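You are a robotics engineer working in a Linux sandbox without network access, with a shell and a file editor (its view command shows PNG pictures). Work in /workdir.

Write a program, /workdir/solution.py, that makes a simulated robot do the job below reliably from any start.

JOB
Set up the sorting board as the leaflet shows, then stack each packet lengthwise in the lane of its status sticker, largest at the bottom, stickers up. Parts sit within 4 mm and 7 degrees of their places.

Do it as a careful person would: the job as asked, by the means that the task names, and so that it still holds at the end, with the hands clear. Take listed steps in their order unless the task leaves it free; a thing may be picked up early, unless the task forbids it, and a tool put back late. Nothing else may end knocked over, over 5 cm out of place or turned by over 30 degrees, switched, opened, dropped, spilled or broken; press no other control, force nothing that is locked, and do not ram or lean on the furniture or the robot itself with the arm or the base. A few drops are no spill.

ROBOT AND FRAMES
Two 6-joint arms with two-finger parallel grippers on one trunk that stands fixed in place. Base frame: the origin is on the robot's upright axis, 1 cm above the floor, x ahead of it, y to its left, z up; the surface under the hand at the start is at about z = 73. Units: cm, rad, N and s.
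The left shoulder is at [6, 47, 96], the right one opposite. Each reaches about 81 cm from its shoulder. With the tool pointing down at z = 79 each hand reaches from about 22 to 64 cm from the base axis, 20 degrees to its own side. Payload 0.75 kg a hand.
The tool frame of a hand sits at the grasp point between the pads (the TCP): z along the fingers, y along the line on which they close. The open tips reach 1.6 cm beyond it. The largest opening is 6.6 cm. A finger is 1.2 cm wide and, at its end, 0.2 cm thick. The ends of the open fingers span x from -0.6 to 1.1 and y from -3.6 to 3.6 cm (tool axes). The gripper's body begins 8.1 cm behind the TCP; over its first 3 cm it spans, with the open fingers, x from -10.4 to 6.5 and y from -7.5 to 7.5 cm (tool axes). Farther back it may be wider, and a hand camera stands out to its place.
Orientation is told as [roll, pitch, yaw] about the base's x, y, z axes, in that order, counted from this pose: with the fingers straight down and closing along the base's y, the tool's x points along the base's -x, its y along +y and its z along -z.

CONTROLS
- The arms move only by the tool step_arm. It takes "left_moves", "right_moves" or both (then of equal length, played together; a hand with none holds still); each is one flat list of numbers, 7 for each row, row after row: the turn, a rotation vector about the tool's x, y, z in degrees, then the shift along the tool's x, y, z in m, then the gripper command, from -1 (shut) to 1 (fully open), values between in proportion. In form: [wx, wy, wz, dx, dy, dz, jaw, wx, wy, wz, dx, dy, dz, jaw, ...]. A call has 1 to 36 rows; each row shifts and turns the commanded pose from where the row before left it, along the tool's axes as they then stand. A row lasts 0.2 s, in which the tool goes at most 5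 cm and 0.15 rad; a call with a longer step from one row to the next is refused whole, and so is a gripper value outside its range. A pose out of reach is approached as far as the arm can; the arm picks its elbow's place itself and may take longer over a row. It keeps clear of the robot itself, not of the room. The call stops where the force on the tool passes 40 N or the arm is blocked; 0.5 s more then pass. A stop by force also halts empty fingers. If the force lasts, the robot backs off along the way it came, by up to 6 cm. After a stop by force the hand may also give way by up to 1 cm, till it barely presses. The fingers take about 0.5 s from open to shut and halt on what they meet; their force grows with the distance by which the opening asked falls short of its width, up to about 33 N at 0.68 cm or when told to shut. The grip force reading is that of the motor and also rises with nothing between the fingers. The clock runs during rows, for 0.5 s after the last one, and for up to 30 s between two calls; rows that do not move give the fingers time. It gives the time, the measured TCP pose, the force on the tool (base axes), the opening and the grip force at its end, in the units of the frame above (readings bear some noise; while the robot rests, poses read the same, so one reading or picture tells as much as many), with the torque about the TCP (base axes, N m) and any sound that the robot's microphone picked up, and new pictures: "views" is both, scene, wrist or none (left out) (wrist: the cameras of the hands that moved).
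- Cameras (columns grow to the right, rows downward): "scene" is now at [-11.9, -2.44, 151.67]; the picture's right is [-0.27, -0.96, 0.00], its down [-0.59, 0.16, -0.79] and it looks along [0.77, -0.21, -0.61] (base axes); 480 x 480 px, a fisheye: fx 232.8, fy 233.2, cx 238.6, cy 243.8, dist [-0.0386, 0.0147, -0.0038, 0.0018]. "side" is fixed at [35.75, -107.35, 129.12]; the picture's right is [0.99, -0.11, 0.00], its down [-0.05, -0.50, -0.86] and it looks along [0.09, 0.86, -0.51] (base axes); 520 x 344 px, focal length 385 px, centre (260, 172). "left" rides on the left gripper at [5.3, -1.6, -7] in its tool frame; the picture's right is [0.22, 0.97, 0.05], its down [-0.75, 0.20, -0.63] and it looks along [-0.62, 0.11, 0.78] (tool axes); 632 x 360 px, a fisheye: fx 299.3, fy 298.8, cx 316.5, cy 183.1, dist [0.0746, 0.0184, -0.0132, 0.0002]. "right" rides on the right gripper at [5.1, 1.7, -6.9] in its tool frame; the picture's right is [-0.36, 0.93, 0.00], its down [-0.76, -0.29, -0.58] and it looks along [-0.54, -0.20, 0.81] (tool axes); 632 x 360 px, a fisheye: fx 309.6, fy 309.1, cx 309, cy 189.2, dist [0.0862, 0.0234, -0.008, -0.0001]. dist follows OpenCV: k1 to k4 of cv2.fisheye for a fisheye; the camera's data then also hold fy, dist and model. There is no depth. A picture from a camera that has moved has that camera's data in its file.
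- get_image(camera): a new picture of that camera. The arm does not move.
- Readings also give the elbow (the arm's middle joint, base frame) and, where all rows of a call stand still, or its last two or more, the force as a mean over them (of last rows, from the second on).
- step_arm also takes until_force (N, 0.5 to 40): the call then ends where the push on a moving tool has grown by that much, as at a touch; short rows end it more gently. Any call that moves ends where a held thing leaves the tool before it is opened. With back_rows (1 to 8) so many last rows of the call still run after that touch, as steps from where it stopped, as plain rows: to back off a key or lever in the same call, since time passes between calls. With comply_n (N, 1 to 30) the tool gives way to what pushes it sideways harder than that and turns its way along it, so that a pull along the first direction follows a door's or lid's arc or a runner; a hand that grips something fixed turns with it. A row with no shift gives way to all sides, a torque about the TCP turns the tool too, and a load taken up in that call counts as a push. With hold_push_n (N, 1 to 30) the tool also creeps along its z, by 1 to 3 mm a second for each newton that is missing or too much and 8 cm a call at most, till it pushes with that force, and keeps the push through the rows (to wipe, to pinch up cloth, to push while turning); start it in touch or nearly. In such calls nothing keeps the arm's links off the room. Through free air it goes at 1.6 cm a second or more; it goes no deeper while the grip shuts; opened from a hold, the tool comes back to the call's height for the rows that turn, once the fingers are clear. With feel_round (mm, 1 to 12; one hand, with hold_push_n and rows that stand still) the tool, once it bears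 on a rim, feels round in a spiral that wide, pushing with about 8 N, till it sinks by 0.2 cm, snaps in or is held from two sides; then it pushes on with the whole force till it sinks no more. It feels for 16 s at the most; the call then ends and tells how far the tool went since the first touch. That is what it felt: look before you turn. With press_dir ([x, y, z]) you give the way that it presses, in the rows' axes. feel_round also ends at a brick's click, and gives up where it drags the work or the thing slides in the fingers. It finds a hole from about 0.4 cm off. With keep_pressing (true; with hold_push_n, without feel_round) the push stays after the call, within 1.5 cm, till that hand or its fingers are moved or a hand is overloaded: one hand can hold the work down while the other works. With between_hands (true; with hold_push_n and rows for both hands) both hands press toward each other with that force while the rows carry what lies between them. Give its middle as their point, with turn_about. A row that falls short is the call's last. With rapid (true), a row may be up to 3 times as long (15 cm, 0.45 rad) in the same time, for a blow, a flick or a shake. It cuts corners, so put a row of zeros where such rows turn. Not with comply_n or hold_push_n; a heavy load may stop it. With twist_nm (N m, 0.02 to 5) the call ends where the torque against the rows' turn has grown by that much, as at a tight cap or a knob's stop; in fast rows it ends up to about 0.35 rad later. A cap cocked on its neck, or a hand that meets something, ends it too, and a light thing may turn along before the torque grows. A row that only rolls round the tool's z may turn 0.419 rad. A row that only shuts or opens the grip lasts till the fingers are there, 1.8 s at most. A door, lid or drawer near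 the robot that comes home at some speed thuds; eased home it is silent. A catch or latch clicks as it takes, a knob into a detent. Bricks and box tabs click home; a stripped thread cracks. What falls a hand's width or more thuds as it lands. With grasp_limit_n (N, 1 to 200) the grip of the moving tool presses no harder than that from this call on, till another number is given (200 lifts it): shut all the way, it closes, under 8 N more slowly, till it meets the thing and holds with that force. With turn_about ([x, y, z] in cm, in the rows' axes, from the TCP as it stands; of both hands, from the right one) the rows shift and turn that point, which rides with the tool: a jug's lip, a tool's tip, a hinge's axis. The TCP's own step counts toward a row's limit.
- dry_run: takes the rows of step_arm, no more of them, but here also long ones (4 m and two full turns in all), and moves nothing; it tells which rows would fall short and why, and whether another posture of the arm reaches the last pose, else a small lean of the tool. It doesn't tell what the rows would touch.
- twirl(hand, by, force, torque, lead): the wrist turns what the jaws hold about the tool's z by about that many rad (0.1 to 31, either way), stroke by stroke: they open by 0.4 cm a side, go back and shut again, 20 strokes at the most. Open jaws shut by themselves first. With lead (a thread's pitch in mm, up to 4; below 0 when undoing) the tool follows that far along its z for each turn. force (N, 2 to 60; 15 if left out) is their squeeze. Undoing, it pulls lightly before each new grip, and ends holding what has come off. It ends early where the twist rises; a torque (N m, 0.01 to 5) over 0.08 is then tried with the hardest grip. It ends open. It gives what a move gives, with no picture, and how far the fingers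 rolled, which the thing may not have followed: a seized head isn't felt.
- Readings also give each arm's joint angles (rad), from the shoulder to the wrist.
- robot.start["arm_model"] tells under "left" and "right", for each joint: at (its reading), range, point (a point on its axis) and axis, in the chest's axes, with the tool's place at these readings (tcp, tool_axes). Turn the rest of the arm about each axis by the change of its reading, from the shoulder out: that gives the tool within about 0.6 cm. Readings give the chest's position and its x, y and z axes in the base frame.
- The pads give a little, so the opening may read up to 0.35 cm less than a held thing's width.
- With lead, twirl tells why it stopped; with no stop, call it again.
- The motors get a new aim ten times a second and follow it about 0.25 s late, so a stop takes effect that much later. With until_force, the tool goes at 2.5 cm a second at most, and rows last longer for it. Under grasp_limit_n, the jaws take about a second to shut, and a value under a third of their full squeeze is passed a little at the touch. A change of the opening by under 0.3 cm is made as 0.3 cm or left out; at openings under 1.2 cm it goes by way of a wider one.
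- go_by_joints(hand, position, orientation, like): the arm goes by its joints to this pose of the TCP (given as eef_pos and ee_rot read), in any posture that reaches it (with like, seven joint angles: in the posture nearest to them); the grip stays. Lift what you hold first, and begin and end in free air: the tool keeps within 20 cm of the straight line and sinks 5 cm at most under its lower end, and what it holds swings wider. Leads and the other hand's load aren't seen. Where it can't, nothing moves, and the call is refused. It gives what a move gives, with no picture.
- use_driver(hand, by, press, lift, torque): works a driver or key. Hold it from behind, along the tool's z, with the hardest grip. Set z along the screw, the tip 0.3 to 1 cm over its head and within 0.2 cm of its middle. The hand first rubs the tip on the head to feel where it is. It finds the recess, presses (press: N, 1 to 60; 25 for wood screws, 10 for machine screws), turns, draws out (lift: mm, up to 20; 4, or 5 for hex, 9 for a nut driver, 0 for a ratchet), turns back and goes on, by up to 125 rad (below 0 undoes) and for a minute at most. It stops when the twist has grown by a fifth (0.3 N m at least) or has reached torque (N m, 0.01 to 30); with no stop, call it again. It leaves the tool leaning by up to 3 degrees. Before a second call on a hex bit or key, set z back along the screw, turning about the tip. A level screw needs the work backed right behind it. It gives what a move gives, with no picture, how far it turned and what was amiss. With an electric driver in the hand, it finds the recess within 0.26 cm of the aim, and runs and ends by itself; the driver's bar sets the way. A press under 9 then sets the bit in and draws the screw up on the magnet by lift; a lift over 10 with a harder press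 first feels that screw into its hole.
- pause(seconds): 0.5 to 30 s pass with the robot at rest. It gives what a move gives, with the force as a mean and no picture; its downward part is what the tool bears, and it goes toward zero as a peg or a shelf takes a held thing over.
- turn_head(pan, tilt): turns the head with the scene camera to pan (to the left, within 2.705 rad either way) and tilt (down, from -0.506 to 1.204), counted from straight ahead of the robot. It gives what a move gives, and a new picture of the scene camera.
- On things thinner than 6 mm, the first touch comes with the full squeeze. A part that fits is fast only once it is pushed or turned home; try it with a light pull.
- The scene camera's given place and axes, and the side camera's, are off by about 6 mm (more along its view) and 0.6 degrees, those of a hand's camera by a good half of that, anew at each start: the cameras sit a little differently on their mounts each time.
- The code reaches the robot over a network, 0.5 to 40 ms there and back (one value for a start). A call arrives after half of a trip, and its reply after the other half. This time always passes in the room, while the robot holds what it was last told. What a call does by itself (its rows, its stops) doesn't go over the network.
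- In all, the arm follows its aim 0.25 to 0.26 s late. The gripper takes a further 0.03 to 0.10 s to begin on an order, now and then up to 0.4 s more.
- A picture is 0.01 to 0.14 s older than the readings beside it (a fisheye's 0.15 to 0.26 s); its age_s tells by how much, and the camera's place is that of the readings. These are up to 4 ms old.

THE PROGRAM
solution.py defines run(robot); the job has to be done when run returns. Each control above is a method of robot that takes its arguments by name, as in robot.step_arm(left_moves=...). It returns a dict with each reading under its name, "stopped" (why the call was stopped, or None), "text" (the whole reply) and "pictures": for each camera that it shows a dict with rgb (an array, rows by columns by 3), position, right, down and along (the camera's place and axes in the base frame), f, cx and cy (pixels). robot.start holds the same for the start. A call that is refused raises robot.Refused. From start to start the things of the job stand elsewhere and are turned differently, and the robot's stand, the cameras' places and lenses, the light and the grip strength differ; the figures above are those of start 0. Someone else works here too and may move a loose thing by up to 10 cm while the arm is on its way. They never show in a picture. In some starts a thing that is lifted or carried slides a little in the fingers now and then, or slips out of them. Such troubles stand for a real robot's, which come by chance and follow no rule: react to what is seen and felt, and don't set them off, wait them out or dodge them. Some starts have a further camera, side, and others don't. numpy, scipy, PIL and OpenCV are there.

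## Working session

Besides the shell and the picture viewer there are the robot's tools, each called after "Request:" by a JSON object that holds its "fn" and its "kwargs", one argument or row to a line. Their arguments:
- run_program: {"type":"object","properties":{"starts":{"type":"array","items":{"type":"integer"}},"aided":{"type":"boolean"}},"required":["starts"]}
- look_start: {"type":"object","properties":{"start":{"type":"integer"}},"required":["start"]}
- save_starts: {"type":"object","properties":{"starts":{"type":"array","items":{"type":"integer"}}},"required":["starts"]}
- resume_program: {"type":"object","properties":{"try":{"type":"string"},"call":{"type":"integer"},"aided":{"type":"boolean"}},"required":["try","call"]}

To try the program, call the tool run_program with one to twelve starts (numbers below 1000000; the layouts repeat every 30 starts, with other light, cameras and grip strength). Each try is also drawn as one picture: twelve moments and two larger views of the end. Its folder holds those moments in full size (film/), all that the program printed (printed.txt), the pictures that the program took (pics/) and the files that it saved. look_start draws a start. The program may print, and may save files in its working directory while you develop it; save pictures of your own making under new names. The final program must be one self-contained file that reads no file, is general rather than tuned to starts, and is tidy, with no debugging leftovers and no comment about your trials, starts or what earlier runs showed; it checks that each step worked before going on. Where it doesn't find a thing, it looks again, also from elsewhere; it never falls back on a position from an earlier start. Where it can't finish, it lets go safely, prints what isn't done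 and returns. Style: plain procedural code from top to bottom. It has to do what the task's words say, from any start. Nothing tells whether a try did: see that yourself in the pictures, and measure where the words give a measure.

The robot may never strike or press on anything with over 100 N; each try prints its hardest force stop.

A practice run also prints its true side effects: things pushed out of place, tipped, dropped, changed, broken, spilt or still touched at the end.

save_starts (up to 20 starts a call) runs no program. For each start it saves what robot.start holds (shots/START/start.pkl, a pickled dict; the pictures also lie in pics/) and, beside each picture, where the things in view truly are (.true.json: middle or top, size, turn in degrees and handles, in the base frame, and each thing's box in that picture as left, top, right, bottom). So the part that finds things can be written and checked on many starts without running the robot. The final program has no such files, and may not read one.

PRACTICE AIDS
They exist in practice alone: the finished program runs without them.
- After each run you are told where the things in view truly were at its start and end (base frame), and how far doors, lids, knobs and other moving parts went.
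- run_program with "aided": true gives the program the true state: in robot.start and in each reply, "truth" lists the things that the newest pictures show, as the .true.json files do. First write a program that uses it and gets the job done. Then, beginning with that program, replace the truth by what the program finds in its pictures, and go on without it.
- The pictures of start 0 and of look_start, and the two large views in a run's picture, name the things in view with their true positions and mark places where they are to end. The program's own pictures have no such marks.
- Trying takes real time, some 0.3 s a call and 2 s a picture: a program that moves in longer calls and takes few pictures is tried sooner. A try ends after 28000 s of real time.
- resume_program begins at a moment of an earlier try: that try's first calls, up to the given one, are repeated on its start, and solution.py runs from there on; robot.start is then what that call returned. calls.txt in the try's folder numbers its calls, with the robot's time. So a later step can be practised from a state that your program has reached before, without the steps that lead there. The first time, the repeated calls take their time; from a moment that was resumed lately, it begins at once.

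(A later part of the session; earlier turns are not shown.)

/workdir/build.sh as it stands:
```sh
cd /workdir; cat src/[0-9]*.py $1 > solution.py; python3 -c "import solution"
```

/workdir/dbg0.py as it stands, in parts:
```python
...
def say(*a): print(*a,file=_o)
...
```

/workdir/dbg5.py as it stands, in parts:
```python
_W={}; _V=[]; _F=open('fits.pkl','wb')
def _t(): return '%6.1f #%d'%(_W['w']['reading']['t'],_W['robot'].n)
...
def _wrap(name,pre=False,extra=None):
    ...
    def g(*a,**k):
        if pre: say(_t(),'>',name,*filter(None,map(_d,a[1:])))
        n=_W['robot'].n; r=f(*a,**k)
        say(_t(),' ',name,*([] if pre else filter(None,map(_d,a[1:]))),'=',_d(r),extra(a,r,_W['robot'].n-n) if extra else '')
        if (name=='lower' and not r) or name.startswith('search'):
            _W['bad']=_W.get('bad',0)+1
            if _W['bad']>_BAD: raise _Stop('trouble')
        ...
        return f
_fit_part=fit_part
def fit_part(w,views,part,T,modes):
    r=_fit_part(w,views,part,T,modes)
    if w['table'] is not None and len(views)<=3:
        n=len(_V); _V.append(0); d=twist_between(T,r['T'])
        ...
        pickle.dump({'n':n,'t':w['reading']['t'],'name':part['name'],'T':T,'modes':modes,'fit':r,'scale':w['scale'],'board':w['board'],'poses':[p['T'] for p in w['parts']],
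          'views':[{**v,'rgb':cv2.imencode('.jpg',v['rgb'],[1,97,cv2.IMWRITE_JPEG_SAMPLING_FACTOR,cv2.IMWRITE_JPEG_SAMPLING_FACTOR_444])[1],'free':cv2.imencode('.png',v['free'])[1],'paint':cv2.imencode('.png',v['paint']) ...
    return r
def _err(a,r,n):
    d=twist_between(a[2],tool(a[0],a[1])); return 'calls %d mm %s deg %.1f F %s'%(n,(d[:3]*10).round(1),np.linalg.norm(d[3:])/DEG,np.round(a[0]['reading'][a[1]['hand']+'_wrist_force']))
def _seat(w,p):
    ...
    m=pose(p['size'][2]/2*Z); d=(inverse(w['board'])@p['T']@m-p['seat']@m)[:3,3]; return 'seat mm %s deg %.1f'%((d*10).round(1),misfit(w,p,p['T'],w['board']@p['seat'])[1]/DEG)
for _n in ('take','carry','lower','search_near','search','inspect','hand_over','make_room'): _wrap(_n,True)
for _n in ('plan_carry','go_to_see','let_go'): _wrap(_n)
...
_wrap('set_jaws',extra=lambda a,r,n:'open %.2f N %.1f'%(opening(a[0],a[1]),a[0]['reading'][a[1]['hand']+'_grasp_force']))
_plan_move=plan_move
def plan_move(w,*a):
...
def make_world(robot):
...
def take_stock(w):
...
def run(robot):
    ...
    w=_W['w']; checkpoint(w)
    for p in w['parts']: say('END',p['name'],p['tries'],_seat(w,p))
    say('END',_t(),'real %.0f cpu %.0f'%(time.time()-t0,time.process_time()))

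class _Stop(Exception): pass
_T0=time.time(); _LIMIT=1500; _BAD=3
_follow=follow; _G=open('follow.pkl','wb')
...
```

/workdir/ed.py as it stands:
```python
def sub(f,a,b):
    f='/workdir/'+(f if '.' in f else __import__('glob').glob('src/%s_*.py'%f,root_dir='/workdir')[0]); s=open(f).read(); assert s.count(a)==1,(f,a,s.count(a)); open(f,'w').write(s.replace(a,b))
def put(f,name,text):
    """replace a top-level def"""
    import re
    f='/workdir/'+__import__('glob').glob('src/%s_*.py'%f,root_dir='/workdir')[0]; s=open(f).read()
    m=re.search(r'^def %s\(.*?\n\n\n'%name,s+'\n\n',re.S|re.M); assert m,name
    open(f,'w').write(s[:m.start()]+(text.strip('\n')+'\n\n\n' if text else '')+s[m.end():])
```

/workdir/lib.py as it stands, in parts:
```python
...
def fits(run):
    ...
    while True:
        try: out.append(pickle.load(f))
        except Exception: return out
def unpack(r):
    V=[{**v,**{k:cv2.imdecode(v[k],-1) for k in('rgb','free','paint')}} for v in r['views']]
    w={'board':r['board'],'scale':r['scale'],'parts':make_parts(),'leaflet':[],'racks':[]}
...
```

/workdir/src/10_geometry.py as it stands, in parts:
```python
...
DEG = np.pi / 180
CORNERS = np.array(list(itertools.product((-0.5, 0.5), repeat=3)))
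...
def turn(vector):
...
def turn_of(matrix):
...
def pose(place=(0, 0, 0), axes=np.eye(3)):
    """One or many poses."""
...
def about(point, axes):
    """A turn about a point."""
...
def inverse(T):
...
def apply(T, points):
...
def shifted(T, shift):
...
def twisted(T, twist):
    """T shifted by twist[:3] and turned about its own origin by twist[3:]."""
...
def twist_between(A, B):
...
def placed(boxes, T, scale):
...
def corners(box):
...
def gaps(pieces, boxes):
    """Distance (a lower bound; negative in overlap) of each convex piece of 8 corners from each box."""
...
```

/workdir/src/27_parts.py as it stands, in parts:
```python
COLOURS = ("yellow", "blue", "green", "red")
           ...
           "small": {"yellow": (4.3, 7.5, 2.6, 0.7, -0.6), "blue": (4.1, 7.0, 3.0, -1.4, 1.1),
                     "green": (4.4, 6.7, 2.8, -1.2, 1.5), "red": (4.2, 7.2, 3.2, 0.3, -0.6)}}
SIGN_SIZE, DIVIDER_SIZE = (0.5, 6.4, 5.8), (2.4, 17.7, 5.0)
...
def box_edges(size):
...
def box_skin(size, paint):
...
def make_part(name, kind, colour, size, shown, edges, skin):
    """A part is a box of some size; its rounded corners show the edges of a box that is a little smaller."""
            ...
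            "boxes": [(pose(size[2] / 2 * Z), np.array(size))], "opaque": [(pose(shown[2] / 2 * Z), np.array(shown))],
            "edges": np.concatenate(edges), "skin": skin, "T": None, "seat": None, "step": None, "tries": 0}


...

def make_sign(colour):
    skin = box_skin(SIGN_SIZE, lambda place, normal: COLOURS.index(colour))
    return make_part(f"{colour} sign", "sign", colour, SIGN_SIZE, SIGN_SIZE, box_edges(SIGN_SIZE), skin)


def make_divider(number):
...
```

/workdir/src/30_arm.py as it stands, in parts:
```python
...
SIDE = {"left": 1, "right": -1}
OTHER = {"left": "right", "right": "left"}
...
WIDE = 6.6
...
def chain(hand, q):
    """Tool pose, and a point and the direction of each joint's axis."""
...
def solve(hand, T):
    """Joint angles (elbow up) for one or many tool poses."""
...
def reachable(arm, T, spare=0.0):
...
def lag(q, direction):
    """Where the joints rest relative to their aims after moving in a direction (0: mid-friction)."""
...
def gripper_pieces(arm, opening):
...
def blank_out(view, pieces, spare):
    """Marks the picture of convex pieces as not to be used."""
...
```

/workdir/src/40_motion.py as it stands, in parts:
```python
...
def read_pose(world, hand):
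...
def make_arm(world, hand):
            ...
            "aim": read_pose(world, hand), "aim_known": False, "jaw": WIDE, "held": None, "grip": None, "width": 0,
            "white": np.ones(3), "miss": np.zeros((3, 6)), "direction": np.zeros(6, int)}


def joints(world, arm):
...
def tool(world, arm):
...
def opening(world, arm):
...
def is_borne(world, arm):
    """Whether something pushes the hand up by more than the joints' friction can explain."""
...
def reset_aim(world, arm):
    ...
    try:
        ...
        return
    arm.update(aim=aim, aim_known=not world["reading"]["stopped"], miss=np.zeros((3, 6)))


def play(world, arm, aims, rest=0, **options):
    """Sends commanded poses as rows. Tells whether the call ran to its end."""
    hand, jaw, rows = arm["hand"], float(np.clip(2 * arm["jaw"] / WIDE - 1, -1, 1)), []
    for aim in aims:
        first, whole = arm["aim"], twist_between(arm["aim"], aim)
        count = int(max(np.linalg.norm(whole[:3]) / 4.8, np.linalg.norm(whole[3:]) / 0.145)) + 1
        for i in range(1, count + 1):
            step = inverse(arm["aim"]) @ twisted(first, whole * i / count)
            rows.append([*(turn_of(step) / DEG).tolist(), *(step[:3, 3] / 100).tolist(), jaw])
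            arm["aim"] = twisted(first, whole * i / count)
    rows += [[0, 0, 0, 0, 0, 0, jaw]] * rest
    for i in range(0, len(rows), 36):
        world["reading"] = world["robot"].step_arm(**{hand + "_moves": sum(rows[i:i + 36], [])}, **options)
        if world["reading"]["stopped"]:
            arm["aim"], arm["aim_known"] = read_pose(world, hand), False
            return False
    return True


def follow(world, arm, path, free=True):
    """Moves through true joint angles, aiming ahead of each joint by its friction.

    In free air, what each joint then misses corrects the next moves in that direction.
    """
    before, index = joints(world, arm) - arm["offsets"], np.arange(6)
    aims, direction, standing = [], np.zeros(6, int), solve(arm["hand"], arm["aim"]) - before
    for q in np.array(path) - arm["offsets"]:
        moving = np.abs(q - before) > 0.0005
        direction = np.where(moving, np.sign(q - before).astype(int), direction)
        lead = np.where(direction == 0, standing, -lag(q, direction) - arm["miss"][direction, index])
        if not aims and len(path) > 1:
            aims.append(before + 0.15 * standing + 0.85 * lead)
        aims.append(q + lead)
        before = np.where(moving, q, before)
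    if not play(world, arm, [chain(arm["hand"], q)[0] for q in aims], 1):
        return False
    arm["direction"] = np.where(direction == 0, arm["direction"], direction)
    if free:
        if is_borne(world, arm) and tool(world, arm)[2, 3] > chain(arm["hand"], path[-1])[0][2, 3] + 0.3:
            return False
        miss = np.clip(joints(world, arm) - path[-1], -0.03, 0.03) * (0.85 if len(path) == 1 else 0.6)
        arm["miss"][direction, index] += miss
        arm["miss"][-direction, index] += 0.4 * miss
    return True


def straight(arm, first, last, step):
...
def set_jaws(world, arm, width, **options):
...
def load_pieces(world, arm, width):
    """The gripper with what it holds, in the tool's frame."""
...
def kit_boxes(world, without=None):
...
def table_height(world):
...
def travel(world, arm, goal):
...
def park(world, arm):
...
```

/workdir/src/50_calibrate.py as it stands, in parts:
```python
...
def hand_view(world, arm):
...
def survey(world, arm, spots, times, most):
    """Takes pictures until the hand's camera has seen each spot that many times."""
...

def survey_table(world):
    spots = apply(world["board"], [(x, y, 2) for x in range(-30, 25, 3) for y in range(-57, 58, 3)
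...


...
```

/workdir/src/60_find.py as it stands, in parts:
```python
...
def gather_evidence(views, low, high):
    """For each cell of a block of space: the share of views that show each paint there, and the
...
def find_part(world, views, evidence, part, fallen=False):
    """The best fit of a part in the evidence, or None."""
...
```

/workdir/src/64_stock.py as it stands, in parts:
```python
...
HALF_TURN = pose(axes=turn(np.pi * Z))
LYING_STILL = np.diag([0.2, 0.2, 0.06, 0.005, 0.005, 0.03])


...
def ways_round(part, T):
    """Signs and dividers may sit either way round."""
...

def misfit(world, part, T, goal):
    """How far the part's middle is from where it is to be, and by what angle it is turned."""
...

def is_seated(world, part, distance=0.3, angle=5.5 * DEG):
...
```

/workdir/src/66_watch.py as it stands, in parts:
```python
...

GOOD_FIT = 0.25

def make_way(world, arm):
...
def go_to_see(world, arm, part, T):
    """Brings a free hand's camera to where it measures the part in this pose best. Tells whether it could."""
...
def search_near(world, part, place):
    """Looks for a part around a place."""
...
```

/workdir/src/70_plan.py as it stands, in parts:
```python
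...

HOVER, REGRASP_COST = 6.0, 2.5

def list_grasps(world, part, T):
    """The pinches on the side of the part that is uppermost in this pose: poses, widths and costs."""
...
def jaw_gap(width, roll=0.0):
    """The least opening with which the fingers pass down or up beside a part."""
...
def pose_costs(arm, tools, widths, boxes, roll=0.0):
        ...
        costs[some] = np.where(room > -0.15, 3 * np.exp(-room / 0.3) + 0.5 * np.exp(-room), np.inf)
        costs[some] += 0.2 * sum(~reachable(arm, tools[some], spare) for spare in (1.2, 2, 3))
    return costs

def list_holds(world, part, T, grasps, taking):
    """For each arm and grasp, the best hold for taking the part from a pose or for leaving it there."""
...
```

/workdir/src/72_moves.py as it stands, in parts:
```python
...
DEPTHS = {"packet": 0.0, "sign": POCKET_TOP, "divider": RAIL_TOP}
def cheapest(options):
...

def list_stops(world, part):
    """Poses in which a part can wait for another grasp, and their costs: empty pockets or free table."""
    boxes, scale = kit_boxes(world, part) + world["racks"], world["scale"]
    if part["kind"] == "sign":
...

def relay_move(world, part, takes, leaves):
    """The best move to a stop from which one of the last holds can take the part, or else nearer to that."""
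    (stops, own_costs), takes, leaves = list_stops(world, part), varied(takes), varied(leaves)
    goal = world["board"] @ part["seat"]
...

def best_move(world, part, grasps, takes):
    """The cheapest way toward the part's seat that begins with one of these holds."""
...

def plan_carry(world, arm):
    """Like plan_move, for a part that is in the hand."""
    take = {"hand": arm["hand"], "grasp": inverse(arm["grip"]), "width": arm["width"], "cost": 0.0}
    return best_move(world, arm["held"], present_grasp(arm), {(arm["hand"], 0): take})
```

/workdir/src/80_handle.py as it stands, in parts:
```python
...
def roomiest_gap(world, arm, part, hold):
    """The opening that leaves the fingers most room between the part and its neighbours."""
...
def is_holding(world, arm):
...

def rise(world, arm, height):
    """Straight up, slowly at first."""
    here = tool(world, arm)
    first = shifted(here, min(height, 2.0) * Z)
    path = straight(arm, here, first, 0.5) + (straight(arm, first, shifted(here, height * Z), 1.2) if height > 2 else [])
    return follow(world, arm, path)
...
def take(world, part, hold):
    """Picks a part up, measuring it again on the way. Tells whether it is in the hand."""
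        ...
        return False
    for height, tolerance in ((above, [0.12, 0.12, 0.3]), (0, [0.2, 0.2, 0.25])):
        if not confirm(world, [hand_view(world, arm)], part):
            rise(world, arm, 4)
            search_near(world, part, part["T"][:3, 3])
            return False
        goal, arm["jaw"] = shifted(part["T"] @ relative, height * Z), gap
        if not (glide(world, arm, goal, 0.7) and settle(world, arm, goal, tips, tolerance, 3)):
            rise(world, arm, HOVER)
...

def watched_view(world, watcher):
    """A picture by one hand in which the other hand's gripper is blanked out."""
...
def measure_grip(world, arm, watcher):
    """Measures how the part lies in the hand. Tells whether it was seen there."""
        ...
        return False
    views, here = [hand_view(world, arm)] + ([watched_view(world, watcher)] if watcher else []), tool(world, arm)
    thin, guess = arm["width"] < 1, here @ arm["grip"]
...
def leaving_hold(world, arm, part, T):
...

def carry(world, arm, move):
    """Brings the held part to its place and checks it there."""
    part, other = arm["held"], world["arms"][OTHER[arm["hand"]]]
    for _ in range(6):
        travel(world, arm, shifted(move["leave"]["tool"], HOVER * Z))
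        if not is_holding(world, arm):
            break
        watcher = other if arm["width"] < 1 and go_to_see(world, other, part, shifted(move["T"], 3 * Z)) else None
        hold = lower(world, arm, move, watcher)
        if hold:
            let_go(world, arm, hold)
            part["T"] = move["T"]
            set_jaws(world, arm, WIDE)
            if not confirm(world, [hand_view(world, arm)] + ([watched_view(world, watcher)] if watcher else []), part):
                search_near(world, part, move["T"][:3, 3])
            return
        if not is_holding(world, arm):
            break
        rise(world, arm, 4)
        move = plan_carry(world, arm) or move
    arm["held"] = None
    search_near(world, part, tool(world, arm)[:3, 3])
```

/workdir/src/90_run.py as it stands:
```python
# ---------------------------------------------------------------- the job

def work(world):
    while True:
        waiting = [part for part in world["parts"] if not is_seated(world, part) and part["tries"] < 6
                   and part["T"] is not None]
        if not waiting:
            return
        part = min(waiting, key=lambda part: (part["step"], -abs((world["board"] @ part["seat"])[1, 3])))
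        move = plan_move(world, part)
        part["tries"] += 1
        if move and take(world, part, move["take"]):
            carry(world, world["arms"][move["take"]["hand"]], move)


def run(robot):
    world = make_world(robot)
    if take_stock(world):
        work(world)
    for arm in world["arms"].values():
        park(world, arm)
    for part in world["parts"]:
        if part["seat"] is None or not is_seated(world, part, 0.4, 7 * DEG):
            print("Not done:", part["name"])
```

```bash
cd /workdir && cat > e1.py <<'E'
from ed import *
put('27','make_sign','''
def make_sign(colour):
    skin, shown = box_skin(SIGN_SIZE, lambda place, normal: COLOURS.index(colour)), (0.5, 6.3, 5.7)
    return make_part(f"{colour} sign", "sign", colour, SIGN_SIZE, shown, box_edges(shown), skin)
''')
sub('27','"T": None, "seat": None, "step": None, "tries": 0}','"T": None, "lost_at": None, "seat": None, "step": None,\n            "tries": 0}')
sub('27','(4.4, 6.7, 2.8, -1.2, 1.5)','(4.4, 6.6, 2.8, -1.2, 0.5)')
sub('40','"miss": np.zeros((3, 6)), ','"miss": np.zeros(6), ')
sub('40',', miss=np.zeros((3, 6)))',')')
put('40','play','''
def play(world, arm, aims, rest=0, **options):
    """Sends commanded poses as rows, which count in tenths of a millimetre. Tells whether they ran to their end."""
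    hand, jaw, rows = arm["hand"], float(np.clip(2 * arm["jaw"] / WIDE - 1, -1, 1)), []
    for aim in aims:
        first, whole = arm["aim"], twist_between(arm["aim"], aim)
        count = int(max(np.linalg.norm(whole[:3]) / 4.8, np.linalg.norm(whole[3:]) / 0.145)) + 1
        for i in range(1, count + 1):
            step = inverse(arm["aim"]) @ twisted(first, whole * i / count)
            degrees, shift = np.round(turn_of(step) / DEG, 2), np.round(step[:3, 3], 2)
            rows.append([*degrees.tolist(), *(shift / 100).tolist(), jaw])
            arm["aim"] = arm["aim"] @ pose(shift, turn(degrees * DEG))
    rows += [[0, 0, 0, 0, 0, 0, jaw]] * rest
    for i in range(0, len(rows), 36):
        world["reading"] = world["robot"].step_arm(**{hand + "_moves": sum(rows[i:i + 36], [])}, **options)
        if world["reading"]["stopped"]:
            arm["aim"], arm["aim_known"] = read_pose(world, hand), False
            return False
    return True
''')
put('40','follow','''
def follow(world, arm, path, free=True):
    """Moves through true joint angles, aiming ahead of each joint by its friction. Tells whether it got there.

    In free air, what each joint then misses corrects the next moves.
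    """
    before, aims, direction = joints(world, arm) - arm["offsets"], [], np.zeros(6)
    standing = solve(arm["hand"], arm["aim"]) - before
    for q in np.array(path) - arm["offsets"]:
        moving = np.abs(q - before) > 0.0008
        direction = np.where(moving, np.sign(q - before), direction)
        lead = -lag(q, direction) - arm["miss"]
        if not aims and len(path) > 1:
            aims.append(before + 0.2 * standing + 0.8 * lead)
        aims.append(q + lead)
        before = np.where(moving, q, before)
    if not play(world, arm, [chain(arm["hand"], q)[0] for q in aims], 1):
        return False
    if free:
        if is_borne(world, arm) and tool(world, arm)[2, 3] > chain(arm["hand"], path[-1])[0][2, 3] + 0.3:
            return False
        arm["miss"] += 0.3 * np.abs(direction) * np.clip(joints(world, arm) - path[-1], -0.012, 0.012)
    return True
''')
sub('40',', "direction": np.zeros(6, int)}','}')
put('40','settle','''
def settle(world, arm, goal, points, tolerance, tries=4):
    """Nudges the joints until points of the tool lie within a tolerance (x, y, z) of their goal."""
    for attempt in range(tries + 1):
        q = joints(world, arm)
        T, pivots, axes = chain(arm["hand"], q)
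        error = (apply(goal, points) - apply(T, points)) / tolerance
        if np.abs(error).max() < 1 or attempt == tries:
            return np.abs(error).max() < 2.5
        rate = (np.cross(axes[:, None], apply(T, points) - pivots[:, None]) / tolerance).reshape(6, -1)
        if not follow(world, arm, [q + np.linalg.solve(rate @ rate.T + np.eye(6) / 0.012 ** 2, rate @ error.ravel())]):
            return False
''')
put('40','glide','''
def glide(world, arm, goals, step, free=True):
    """Moves in straight lines through tool poses, in rows of about that length."""
    stops = [tool(world, arm), *goals]
    return follow(world, arm, [q for a, b in zip(stops, goals) for q in straight(arm, a, b, step)], free)
''')
sub('70','''        costs[some] += 0.2 * sum(~reachable(arm, tools[some], spare) for spare in (1.2, 2, 3))
''','''        costs[some] += 0.15 * sum(~reachable(arm, tools[some], spare) for spare in (1.2, 2, 3))
        costs[some] += 0.8 * np.maximum(BENT_ELBOW - solve(arm["hand"], tools[some])[:, 2], 0)
''')
sub('70','HOVER, REGRASP_COST = 6.0, 2.5','HOVER, REGRASP_COST, BENT_ELBOW = 6.0, 2.5, 1.1')
put('80','rise','''
def rise(world, arm, height):
    """Straight up, slowly at first."""
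    return glide(world, arm, [shifted(tool(world, arm), h * Z) for h in (0.5, 1, 1.5, 2, height)], 1.2)
''')
sub('80','glide(world, arm, goal, 0.7) and settle(world, arm, goal, tips, tolerance, 3)','glide(world, arm, [goal], 0.7) and settle(world, arm, goal, tips, tolerance)')
sub('80','((above, [0.12, 0.12, 0.3]), (0, [0.2, 0.2, 0.25]))','((above, [0.15, 0.15, 0.35]), (0, [0.22, 0.22, 0.3]))')
sub('80','''            rise(world, arm, 4)
            search_near(world, part, part["T"][:3, 3])
            return False
''','''            rise(world, arm, 4)
            return False
''')
put('80','lower','''
def entry_path(world, arm, move):
    """Tool poses that bring a thin part into its slot: one end first, up to that end's stop, then level."""
    half, depth, paths = arm["held"]["size"][1] * world["scale"] / 2, move["depth"], []
    for end in (1, -1):
        tilt = about(end * half * Y, turn(-0.27 * end * depth / half * X))
        stages = ((tilt, -0.35, depth + 0.3), (tilt, -0.35, 0.66 * depth), (tilt, 0.22, 0.66 * depth),
                  (pose(), 0.2, 0.5 * depth), (pose(), 0, 0))
        paths.append(np.array([move["T"] @ pose(end * slide * Y + height * Z) @ T @ inverse(arm["grip"])
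                               for T, slide, height in stages]))
    return max(paths, key=lambda path: reachable(arm, path).all() + solve(arm["hand"], path[1])[2])


def lower(world, arm, move, watcher, trusting):
    """Lowers the held part from above into its place. Gives the hold there, or None if it did not get in."""
    part, depth = arm["held"], move["depth"]
    for height, tolerance in ((1.0, [0.4, 0.4, 0.5]), (0, [0.13, 0.13, 0.22])):
        hold = (measure_grip(world, arm, watcher) or trusting) and leaving_hold(world, arm, part, move["T"])
        if not hold or not is_holding(world, arm):
            return None
        path = entry_path(world, arm, move) if depth else [shifted(hold["tool"], 0.25 * Z)]
        goal, feet = shifted(path[0], height * Z), apply(arm["grip"], (CORNERS[::2] + Z / 2) * part["size"])
        if not (glide(world, arm, [goal], 0.7) and settle(world, arm, goal, feet, tolerance)):
            return None
    if depth:
        if not (glide(world, arm, path[1:2], 0.35) and glide(world, arm, path[2:], 0.35, False)):
            return None
        measure_grip(world, arm, watcher)
        ends = apply(inverse(move["T"]) @ tool(world, arm) @ arm["grip"], np.outer([0.5, -0.5], Y) * part["size"])
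        if np.abs(ends[:, 0]).max() > 0.45 or ends[:, 2].max() > depth - 0.7 or not is_holding(world, arm):
            return None
    return hold
''')
put('80','let_go','''
def let_go(world, arm, gap, T):
    """Leaves the held part, which should come to rest in that pose, and lifts the hand off it."""
    set_jaws(world, arm, gap)
    arm["held"]["T"], arm["held"] = T, None
    rise(world, arm, HOVER)
    set_jaws(world, arm, WIDE)


def put_down(world, arm):
    """The last resort: lowers the held part until it touches, and leaves it there."""
    for _ in range(40):
        lowest = apply(tool(world, arm), load_pieces(world, arm, arm["width"]))[..., 2].min()
        if lowest < table_height(world) + 0.3 or not glide(world, arm, [shifted(tool(world, arm), -0.9 * Z)], 0.5):
            break
    let_go(world, arm, jaw_gap(arm["width"]), tool(world, arm) @ arm["grip"])
''')
put('80','carry','''
def carry(world, arm, move):
    """Brings the held part to its place and checks it there."""
    part, other = arm["held"], world["arms"][OTHER[arm["hand"]]]
    for attempt in range(7):
        hold = watcher = None
        if is_holding(world, arm) and travel(world, arm, shifted(move["leave"]["tool"], HOVER * Z)):
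            if arm["width"] < 1 and go_to_see(world, other, part, shifted(move["T"], 3 * Z)):
                watcher = other
            hold = lower(world, arm, move, watcher, attempt > 1)
        if hold:
            let_go(world, arm, roomiest_gap(world, arm, part, hold), move["T"])
            if not confirm(world, both_views(world, arm, watcher), part):
                look_around(world, move["T"][:3, 3])
            return
        if not is_holding(world, arm):
            arm["held"], part["lost_at"] = None, tool(world, arm)[:3, 3]
            rise(world, arm, HOVER)
            return
        rise(world, arm, 4)
        move = plan_carry(world, arm, move["last"] and attempt < 4) or move
    put_down(world, arm)
    look_around(world, part["T"][:3, 3])
''')
put('80','watched_view','''
def both_views(world, arm, watcher):
    """A picture by the working hand, and one by the watching hand with the working gripper blanked out."""
    views = [hand_view(world, arm)]
    if watcher:
        views.append(hand_view(world, watcher))
        blank_out(views[1], apply(tool(world, arm), gripper_pieces(arm, opening(world, arm))), 1)
    return views
''')
sub('80','[hand_view(world, arm)] + ([watched_view(world, watcher)] if watcher else []), tool(world, arm)','both_views(world, arm, watcher), tool(world, arm)')
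put('72','best_move','''
def best_move(world, part, grasps, takes, direct=True, avoid=()):
    """The cheapest way toward the part's seat that begins with one of these holds (not direct: to a stop)."""
    goals, moves = ways_round(part, world["board"] @ part["seat"]), []
    for goal in goals if direct else []:
        moves += [{"take": takes[key], "leave": leave, "T": goal, "depth": DEPTHS[part["kind"]] * world["scale"],
                   "last": True, "cost": takes[key]["cost"] + leave["cost"]}
                  for key, leave in list_holds(world, part, goal, grasps, False).items() if key in takes]
    if takes and (not moves or cheapest(moves)["cost"] > cheapest(takes.values())["cost"] + REGRASP_COST):
        upright = list_grasps(world, part, goals[0])
        leaves = [hold for goal in goals for hold in list_holds(world, part, goal, upright, False).values()]
        moves += filter(None, [relay_move(world, part, takes.values(), leaves, avoid)])
    return cheapest(moves)
''')
put('72','plan_move','''
def plan_move(world, part, direct=True, avoid=()):
    grasps = list_grasps(world, part, part["T"])
    return best_move(world, part, grasps, list_holds(world, part, part["T"], grasps, True), direct, avoid)
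''')
sub('72','def plan_carry(world, arm):','def plan_carry(world, arm, direct):')
sub('72','{(arm["hand"], 0): take})','{(arm["hand"], 0): take}, direct)')
sub('72','def relay_move(world, part, takes, leaves):','def relay_move(world, part, takes, leaves, avoid):')
sub('72','list_stops(world, part), varied','list_stops(world, part, avoid), varied')
sub('72','def list_stops(world, part):','def list_stops(world, part, avoid):')
sub('72','kit_boxes(world, part) + world["racks"], world','kit_boxes(world, part) + world["racks"] + list(avoid), world')
put('66','search_near','''
def lying_on(world, part, T):
    """The other parts that are in or over the room which a part takes in this pose, the highest first."""
    points = np.concatenate([corners(box) for box in placed(part["boxes"], T, world["scale"])])
    core = apply(T, (CORNERS * np.maximum(part["size"] - 0.8, 0.1) + part["size"] * Z / 2) * world["scale"])
    rooms = np.array([core + lift * Z for lift in (0.4, 2.5, 5, 7.5)])
    others = [other for other in world["parts"] if other is not part and other["T"] is not None
              and middle_of(world, other)[2] > points[:, 2].min()
              and gaps(rooms, placed(other["boxes"], other["T"], world["scale"])).min() < 0]
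    return sorted(others, key=lambda other: -middle_of(world, other)[2])


def review(world, views, part):
    """Measures a part again in views that must show it. It is lost if they don't, unless it bears another."""
    covered = any(middle_of(world, other)[2] > middle_of(world, part)[2] + 2
                  for other in lying_on(world, part, part["T"]))
    if not (confirm(world, views, part) or covered or confirm(world, views, part, DISTURBED, SURE_FIT)):
        part["T"], part["lost_at"] = None, part["T"][:3, 3]


def find_lost(world, views, low, high):
    """Looks for the lost parts in a region: first standing on the table, then lying in any way."""
    lost = [part for part in world["parts"] if part["T"] is None]
    if not lost:
        return
    evidence = gather_evidence(views, (*low[:2], table_height(world)), (*high[:2], table_height(world) + 15))
    for fallen, least in ((False, SURE_FIT), (True, SURE_FIT), (False, GOOD_FIT)):
        for part in lost:
            fit = part["T"] is None and find_part(world, views, evidence, part, fallen)
            if fit and fit["score"] > least:
                part["T"] = fit["T"]


def look_over(world, spots, most):
    """Surveys spots with the hand on their side, checks the parts among them and looks for the lost ones."""
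    views, world["surveyed"] = [], False
    for hand, arm in world["arms"].items():
        own = spots[:, 1] * SIDE[hand] > -4
        if own.mean() > 0.3:
            make_way(world, arm)
            arm["jaw"] = WIDE
            views += survey(world, arm, spots[own | (own.mean() > 0.7)], 4, most)
    world["surveyed"] = True
    known = [part for part in world["parts"] if part["T"] is not None]
    for part in sorted(known, key=lambda part: -middle_of(world, part)[2]):
        if np.linalg.norm((spots - middle_of(world, part))[:, :2], axis=1).min() < 2.5:
            review(world, views, part)
    find_lost(world, views, spots.min(0) - 7, spots.max(0) + 7)


def look_around(world, place):
    steps = range(-12, 13, 3)
    look_over(world, np.array([(place[0] + x, place[1] + y, table_height(world) + 3) for x in steps for y in steps]), 6)


def search(world, part):
    """Looks for a lost part near where it was, then over the whole table."""
    if part["lost_at"] is not None:
        look_around(world, part["lost_at"])
    for side in (1, -1):
        if part["T"] is None:
            look_over(world, table_spots(world)[table_spots(world)[:, 1] * side > -3], 12)
''')
sub('66','GOOD_FIT = 0.25','GOOD_FIT, SURE_FIT = 0.25, 0.33\nLYING_STILL, DISTURBED = np.diag([0.2, 0.2, 0.06, 0.005, 0.005, 0.03]), np.diag([0.6, 0.6, 0.5, 0.08, 0.08, 0.1])')
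sub('64','LYING_STILL = np.diag([0.2, 0.2, 0.06, 0.005, 0.005, 0.03])\n','')
put('66','confirm','''
def confirm(world, views, part, modes=LYING_STILL, least=GOOD_FIT):
    """Measures a part about the pose where it is thought to be. Tells whether it is there."""
    fit = fit_part(world, views, part, part["T"], modes)
    if fit["score"] > least:
        part["T"] = fit["T"]
    return fit["score"] > least
''')
sub('64','def misfit(','''def middle_of(world, part):
    return apply(part["T"], part["size"][2] * world["scale"] / 2 * Z)


def misfit(''')
put('50','survey_table','''
def table_spots(world):
    return apply(world["board"], [(x, y, 2) for x in range(-30, 25, 3) for y in range(-57, 58, 3)
                                  if abs(y) > 20 or x < 10])


def survey_table(world):
    spots, views = table_spots(world), []
    for hand, arm in world["arms"].items():
        park(world, world["arms"][OTHER[hand]])
        views += survey(world, arm, spots[spots[:, 1] * SIDE[hand] > -2], 4, 12)
    return views
''')
open('src/90_run.py','w').write('''# ---------------------------------------------------------------- the job

MOST_TRIES, EASY_COST = 9, 2.0


def make_move(world, part, move):
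    part["tries"] += 1
    if take(world, part, move["take"]):
        carry(world, world["arms"][move["take"]["hand"]], move)
    else:
        look_around(world, middle_of(world, part))


def in_the_way(world, part):
    """The parts that lie on this one or in its seat."""
    above = [other for other in lying_on(world, part, part["T"])
             if middle_of(world, other)[2] > middle_of(world, part)[2] and other["kind"] == "packet"]
    return above + [other for other in lying_on(world, part, world["board"] @ part["seat"])
                    if not is_seated(world, other)]


def move_aside(world, part, blocked):
    """A move that takes a part well away from another one."""
    return plan_move(world, part, False, [(pose(middle_of(world, blocked), blocked["T"][:3, :3]), blocked["size"] + 7)])


def clearing_move(world, part):
    """A part to take away so that this one can be moved, and the move for that."""
    blockers = in_the_way(world, part)
    if blockers:
        return blockers[0], move_aside(world, blockers[0], part)
    others = [other for other in world["parts"] if other is not part and other["T"] is not None]
    for other in sorted(others, key=lambda other: np.linalg.norm(middle_of(world, other) - middle_of(world, part)))[:5]:
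        T, other["T"] = other["T"], None
        helps, other["T"] = plan_move(world, part), T
        other = (in_the_way(world, other) + [other])[0]
        move = helps and move_aside(world, other, part)
        if move:
            return other, move
    return part, None


def next_move(world, waiting):
    """The first of the waiting parts that is easy to take, else the easiest, else one that makes room; and its move."""
    options = []
    for part in waiting:
        move = not in_the_way(world, part) and plan_move(world, part)
        if move and move["take"]["cost"] < EASY_COST:
            return part, move
        if move:
            options.append((part, move))
    if options:
        return min(options, key=lambda option: option[1]["cost"])
    return next((option for option in (clearing_move(world, part) for part in waiting) if option[1]), (None, None))


def work(world):
    """Seats the parts step by step. Tells whether all are seated."""
    while True:
        waiting = [part for part in world["parts"] if not is_seated(world, part)]
        if not waiting:
            return True
        step = min(part["step"] for part in waiting)
        waiting = [part for part in waiting if part["step"] == step and part["tries"] < MOST_TRIES]
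        waiting.sort(key=lambda part: (part["T"] is not None, not part["tries"],
                                       -abs((world["board"] @ part["seat"])[1, 3])))
        if waiting and waiting[0]["T"] is None:
            search(world, waiting[0])
            waiting[0]["tries"] += 3 * (waiting[0]["T"] is None)
            continue
        part, move = next_move(world, waiting)
        if not move or part["tries"] >= MOST_TRIES:
            return False
        make_move(world, part, move)


def inspect(world):
    """Looks the whole board over. Tells whether all parts are seated."""
    look_over(world, apply(world["board"], [(x, y, 5) for x in range(-12, 10, 3) for y in range(-21, 22, 3)]), 6)
    return all(is_seated(world, part) for part in world["parts"])


def run(robot):
    world = make_world(robot)
    if take_stock(world):
        for _ in range(3):
            if not work(world) or inspect(world):
                break
    for arm in world["arms"].values():
        park(world, arm)
    for part in world["parts"]:
        if part["seat"] is None or not is_seated(world, part, 0.4, 7 * DEG):
            print("Not done:", part["name"], "is not in its place")
''')
sub('dbg5.py',"'search_near','search',","'look_around','search','put_down','clearing_move',")
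sub('dbg5.py',"or name.startswith('search')","or name=='look_around'")
sub('dbg5.py',"if w['table'] is not None and len(views)<=3:","if w['table'] is not None:")
sub('dbg5.py',"'views':[{**v,'rgb':cv2.imencode('.jpg',v['rgb'],[1,97,cv2.IMWRITE_JPEG_SAMPLING_FACTOR,cv2.IMWRITE_JPEG_SAMPLING_FACTOR_444])[1],'free':cv2.imencode('.png',v['free'])[1],'paint':cv2.imencode('.png',v['paint'])[1]} for v in views]},_F); _F.flush()",
 "'views':None if views is _W.get('views') else _pack(views)},_F); _F.flush(); _W['views']=views")
sub('dbg5.py',"_fit_part=fit_part\n","""def _pack(views): return [{**v,'rgb':cv2.imencode('.jpg',v['rgb'],[1,97,cv2.IMWRITE_JPEG_SAMPLING_FACTOR,cv2.IMWRITE_JPEG_SAMPLING_FACTOR_444])[1],'free':cv2.imencode('.png',v['free'])[1],'paint':cv2.imencode('.png',v['paint'])[1]} for v in views]
_find_lost=find_lost
def find_lost(w,views,low,high):
    lost=[p for p in w['parts'] if p['T'] is None]
    if lost: pickle.dump({'w':{**w,'robot':None,'reading':None},'views':_pack(views),'low':low,'high':high},open('lost_%d.pkl'%_W['robot'].n,'wb'))
    _find_lost(w,views,low,high)
    for p in lost: say(_t(),'FOUND' if p['T'] is not None else 'LOST',p['name'],*([] if p['T'] is None else [p['T'][:3,3],'up',p['T'][2,:3]]))
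_fit_part=fit_part
""")
sub('dbg5.py',"d=twist_between(a[2],tool","d=twist_between(np.reshape(a[2],(-1,4,4))[-1],tool")
sub('dbg5.py',"_LIMIT=1500; _BAD=3","_LIMIT=2400; _BAD=6")
sub('dbg5.py',"for p in w['parts']: say('END',p['name'],p['tries'],_seat(w,p))","for p in w['parts']:\n        if p['tries']: say('END',p['name'],p['tries'],_seat(w,p))")
sub('lib.py',"""        try: out.append(pickle.load(f))
        except Exception: return out
def unpack""","""        try: out.append(pickle.load(f))
        except Exception: return out
        if out[-1]['views'] is None: out[-1]['views']=out[-2]['views']
def unpack""")
E
python3 e1.py && sh build.sh "dbg0.py dbg5.py" && grep -n "glide(" src/*.py | cut -c1-160; df -h . | tail -1; du -sh runs
```

```text
src/40_motion.py:99:def glide(world, arm, goals, step, free=True):
src/80_handle.py:19:    return glide(world, arm, [shifted(tool(world, arm), h * Z) for h in (0.5, 1, 1.5, 2, height)], 1.2)
src/80_handle.py:43:        if not (glide(world, arm, [goal], 0.7) and settle(world, arm, goal, tips, tolerance)):
src/80_handle.py:109:        if not (glide(world, arm, [goal], 0.7) and settle(world, arm, goal, feet, tolerance)):
src/80_handle.py:112:        if not (glide(world, arm, path[1:2], 0.35) and glide(world, arm, path[2:], 0.35, False)):
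src/80_handle.py:133:        if lowest < table_height(world) + 0.3 or not glide(world, arm, [shifted(tool(world, arm), -0.9 * Z)], 0.5):
/dev/vda        252G  3.0G   79G   4% /
1.4G	runs
```

```bash
cd /workdir && cat > e1.py <<'E'
from ed import *
sub('80','''        if not is_holding(world, arm):
            arm["held"], part["lost_at"] = None, tool(world, arm)[:3, 3]
''','''        if not is_holding(world, arm):
            world["reading"] = world["robot"].pause(seconds=1.5)
            if opening(world, arm) > 0.06:
                break
            arm["held"], part["lost_at"] = None, tool(world, arm)[:3, 3]
''')
E
python3 e1.py && sh build.sh "dbg0.py dbg5.py"
```

```text
(no output)
```

Request:
{"fn": "run_program", "kwargs": {
  "starts": [30,31,32,33]
}}

```text
start 30: the program ran to its end; ended at 1577 s after 754 calls; force stops 0; side effects: none; picture: runs/016_start30/film.png
truly, at the start (base frame, cm): short lane divider middle [32.6, -4.5, 75.5], turned -7.0 degrees; short lane divider middle [36.2, -27.5, 75.5], turned 16.0 degrees; short lane divider middle [38.8, -6.0, 75.5], turned -8.0 degrees; short lane divider middle [43.0, -26.8, 75.5], turned -5.0 degrees; yellow lane sign middle [69.6, -42.0, 76.4], turned 96.0 degrees; blue lane sign middle [68.9, -52.6, 76.4], turned -82.0 degrees; green lane sign middle [61.4, 28.3, 76.4], turned -83.0 degrees; red lane sign middle [62.3, 19.8, 76.4], turned 98.0 degrees; large done packet middle [34.1, 30.4, 75.2], turned -82.0 degrees; large problem packet middle [37.6, 10.6, 75.4], turned -107.0 degrees; large in process packet middle [34.5, 23.1, 75.3], turned -80.0 degrees; large pending packet middle [42.6, -60.9, 75.1], turned -111.0 degrees; medium pending packet middle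 [52.6, 25.1, 74.7], turned 109.0 degrees; medium problem packet middle [41.6, -51.5, 75.0], turned -89.0 degrees; medium done packet middle [41.9, -42.0, 74.8], turned 77.0 degrees; small in process packet middle [58.6, -41.6, 74.5], turned -137.0 degrees
truly, at the end (base frame, cm): short lane divider middle [55.3, -3.2, 76.3], turned -83.0 degrees; short lane divider middle [58.7, -32.4, 76.3], turned -83.0 degrees; short lane divider middle [56.3, -13.0, 76.3], turned -84.0 degrees; short lane divider middle [57.6, -22.7, 76.3], turned 97.0 degrees; yellow lane sign middle [45.2, 0.6, 76.7], turned -83.0 degrees; blue lane sign middle [46.2, -9.1, 76.7], turned 97.0 degrees; green lane sign middle [47.4, -18.9, 76.7], turned -83.0 degrees; red lane sign middle [48.6, -28.6, 76.7], turned -84.0 degrees; large done packet middle [57.1, -17.7, 76.0], turned -84.0 degrees; large problem packet middle [58.2, -27.4, 76.2], turned -83.0 degrees; large in process packet middle [55.8, -8.1, 76.1], turned -83.0 degrees; large pending packet middle [54.6, 1.6, 75.9], turned -83.0 degrees; medium pending packet middle [54.6, 1.8, 79.6], turned -83.0 degrees; medium problem packet middle [57.9, -27.5, 80.5], turned -84.0 degrees; medium done packet middle [57.1, -17.8, 79.9], turned -83.0 degrees; small in process packet middle [56.0, -8.2, 79.8], turned -83.0 degrees

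start 31: the program ran to its end; ended at 1925 s after 902 calls; force stops 0; side effects: none; picture: runs/016_start31/film.png
truly, at the start (base frame, cm): short lane divider middle [43.3, 7.0, 76.3], turned 3.0 degrees; short lane divider middle [40.1, -14.5, 76.3], turned 151.0 degrees; short lane divider middle [38.2, 9.2, 76.3], turned -7.0 degrees; short lane divider middle [30.6, -5.0, 76.3], turned 172.0 degrees; yellow lane sign middle [66.7, 38.8, 77.2], turned 90.0 degrees; blue lane sign middle [61.3, -43.3, 77.2], turned -94.0 degrees; green lane sign middle [66.2, 30.0, 77.2], turned 84.0 degrees; red lane sign middle [61.5, -34.1, 77.2], turned -89.0 degrees; large done packet middle [37.6, -36.0, 76.0], turned -92.0 degrees; large problem packet middle [38.5, 44.9, 76.2], turned 82.0 degrees; large in process packet middle [43.1, -26.0, 76.1], turned -84.0 degrees; large pending packet middle [41.5, -48.9, 75.9], turned -82.0 degrees; medium pending packet middle [43.3, 35.5, 75.6], turned 96.0 degrees; medium problem packet middle [58.4, 32.5, 75.8], turned -89.0 degrees; medium done packet middle [40.5, 26.1, 75.7], turned -80.0 degrees; small in process packet middle [52.9, 23.5, 75.4], turned 88.0 degrees
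truly, at the end (base frame, cm): short lane divider middle [55.2, -1.8, 77.1], turned -92.0 degrees; short lane divider middle [54.4, -21.0, 77.1], turned -92.0 degrees; short lane divider middle [55.5, 7.8, 77.1], turned 88.0 degrees; short lane divider middle [54.8, -11.4, 77.1], turned 88.0 degrees; yellow lane sign middle [46.2, 13.0, 77.5], turned 88.0 degrees; blue lane sign middle [45.8, 3.4, 77.5], turned -92.0 degrees; green lane sign middle [45.5, -6.3, 77.5], turned 88.0 degrees; red lane sign middle [45.1, -15.8, 77.5], turned 87.0 degrees; large done packet middle [55.1, -6.6, 76.8], turned -92.0 degrees; large problem packet middle [54.9, -16.3, 77.0], turned -92.0 degrees; large in process packet middle [55.4, 2.9, 76.9], turned -93.0 degrees; large pending packet middle [55.6, 12.6, 76.7], turned -92.0 degrees; medium pending packet middle [55.6, 12.5, 80.4], turned -92.0 degrees; medium problem packet middle [54.7, -16.2, 81.2], turned -92.0 degrees; medium done packet middle [55.1, -6.6, 80.7], turned -92.0 degrees; small in process packet middle [55.3, 3.1, 80.6], turned -92.0 degrees

start 32: the program ran to its end; ended at 1478 s after 707 calls; force stops 0; side effects: none; picture: runs/016_start32/film.png
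truly, at the start (base frame, cm): short lane divider middle [31.0, -16.0, 75.6], turned -177.0 degrees; short lane divider middle [29.2, -36.9, 75.6], turned 0.0 degrees; short lane divider middle [38.6, -15.2, 75.6], turned 6.0 degrees; short lane divider middle [39.3, -34.2, 75.6], turned 2.0 degrees; yellow lane sign middle [61.0, 14.3, 76.5], turned 89.0 degrees; blue lane sign middle [58.8, -55.9, 76.5], turned -92.0 degrees; green lane sign middle [60.0, 4.2, 76.5], turned 90.0 degrees; red lane sign middle [59.7, -66.8, 76.5], turned -90.0 degrees; large done packet middle [33.1, 20.7, 75.3], turned -94.0 degrees; large problem packet middle [32.6, -1.3, 75.5], turned -101.0 degrees; large in process packet middle [34.8, -50.1, 75.4], turned 89.0 degrees; large pending packet middle [35.4, -69.8, 75.2], turned -80.0 degrees; medium pending packet middle [34.5, 7.8, 74.8], turned -100.0 degrees; medium problem packet middle [46.7, 10.1, 75.1], turned 110.0 degrees; medium done packet middle [31.2, -59.4, 74.9], turned -88.0 degrees; small in process packet middle [51.5, 22.1, 74.6], turned -59.0 degrees
truly, at the end (base frame, cm): short lane divider middle [51.0, -26.3, 76.4], turned 90.0 degrees; short lane divider middle [51.0, -45.7, 76.4], turned -90.0 degrees; short lane divider middle [51.3, -16.5, 76.4], turned -90.0 degrees; short lane divider middle [51.3, -36.0, 76.4], turned 90.0 degrees; yellow lane sign middle [41.6, -11.7, 76.8], turned 90.0 degrees; blue lane sign middle [41.6, -21.4, 76.8], turned -90.0 degrees; green lane sign middle [41.6, -31.1, 76.8], turned -90.0 degrees; red lane sign middle [41.5, -40.9, 76.8], turned 90.0 degrees; large done packet middle [51.4, -31.0, 76.1], turned -91.0 degrees; large problem packet middle [51.0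, -41.0, 76.3], turned -90.0 degrees; large in process packet middle [51.3, -21.4, 76.2], turned -90.0 degrees; large pending packet middle [51.3, -11.7, 76.0], turned -90.0 degrees; medium pending packet middle [51.3, -11.6, 79.7], turned -90.0 degrees; medium problem packet middle [51.3, -40.9, 80.6], turned -90.0 degrees; medium done packet middle [51.2, -31.2, 80.0], turned -90.0 degrees; small in process packet middle [51.2, -21.4, 79.9], turned -90.0 degrees

start 33: the program ran to its end; ended at 787 s after 361 calls; force stops 1, the hardest at 40 N; side effects: none; picture: runs/016_start33/film.png
truly, at the start (base frame, cm): short lane divider middle [38.4, 9.2, 75.6], turned -4.0 degrees; short lane divider middle [38.4, -12.2, 75.6], turned -2.0 degrees; short lane divider middle [45.4, 7.6, 75.6], turned 1.0 degrees; short lane divider middle [47.0, 44.4, 75.6], turned 97.0 degrees; yellow lane sign middle [72.3, 27.0, 76.5], turned -93.0 degrees; blue lane sign middle [69.9, -33.4, 76.5], turned -91.0 degrees; green lane sign middle [69.6, -43.8, 76.5], turned -91.0 degrees; red lane sign middle [71.5, 37.6, 76.5], turned -91.0 degrees; large done packet middle [62.6, 32.1, 75.3], turned 92.0 degrees; large problem packet middle [47.0, 25.6, 75.5], turned -110.0 degrees; large in process packet middle [44.4, -27.6, 75.4], turned -94.0 degrees; large pending packet middle [42.4, -47.7, 75.2], turned -92.0 degrees; medium pending packet middle [46.3, 37.1, 74.8], turned 103.0 degrees; medium problem packet middle [58.4, 41.3, 75.1], turned 116.0 degrees; medium done packet middle [62.7, 24.8, 74.9], turned 90.0 degrees; small in process packet middle [45.4, -15.1, 74.6], turned -33.0 degrees
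truly, at the end (base frame, cm): short lane divider middle [61.7, -2.8, 76.4], turned -91.0 degrees; short lane divider middle [61.5, -23.3, 76.4], turned -91.0 degrees; short lane divider middle [61.6, -13.1, 76.4], turned -91.0 degrees; short lane divider middle [62.2, 7.4, 76.4], turned -91.0 degrees; yellow lane sign middle [52.2, 12.7, 76.8], turned -91.0 degrees; blue lane sign middle [52.0, 2.5, 76.8], turned -91.0 degrees; green lane sign middle [51.7, -7.7, 76.8], turned -91.0 degrees; red lane sign middle [71.5, 37.6, 76.5], turned -91.0 degrees; large done packet middle [62.6, 32.1, 75.3], turned 92.0 degrees; large problem packet middle [47.0, 25.6, 75.5], turned -110.0 degrees; large in process packet middle [44.4, -27.6, 75.4], turned -94.0 degrees; large pending packet middle [42.4, -47.7, 75.2], turned -92.0 degrees; medium pending packet middle [46.3, 37.1, 74.8], turned 103.0 degrees; medium problem packet middle [58.4, 41.3, 75.1], turned 116.0 degrees; medium done packet middle [62.7, 24.8, 74.9], turned 90.0 degrees; small in process packet middle [45.4, -15.1, 74.6], turned -33.0 degrees
Not done: large yellow packet is not in its place
Not done: large blue packet is not in its place
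Not done: large green packet is not in its place
Not done: large red packet is not in its place
Not done: medium yellow packet is not in its place
Not done: medium green packet is not in its place
Not done: medium red packet is not in its place
Not done: small yellow packet is not in its place
Not done: small blue packet is not in its place
Not done: small green packet is not in its place
Not done: small red packet is not in its place
Not done: red sign is not in its place
```

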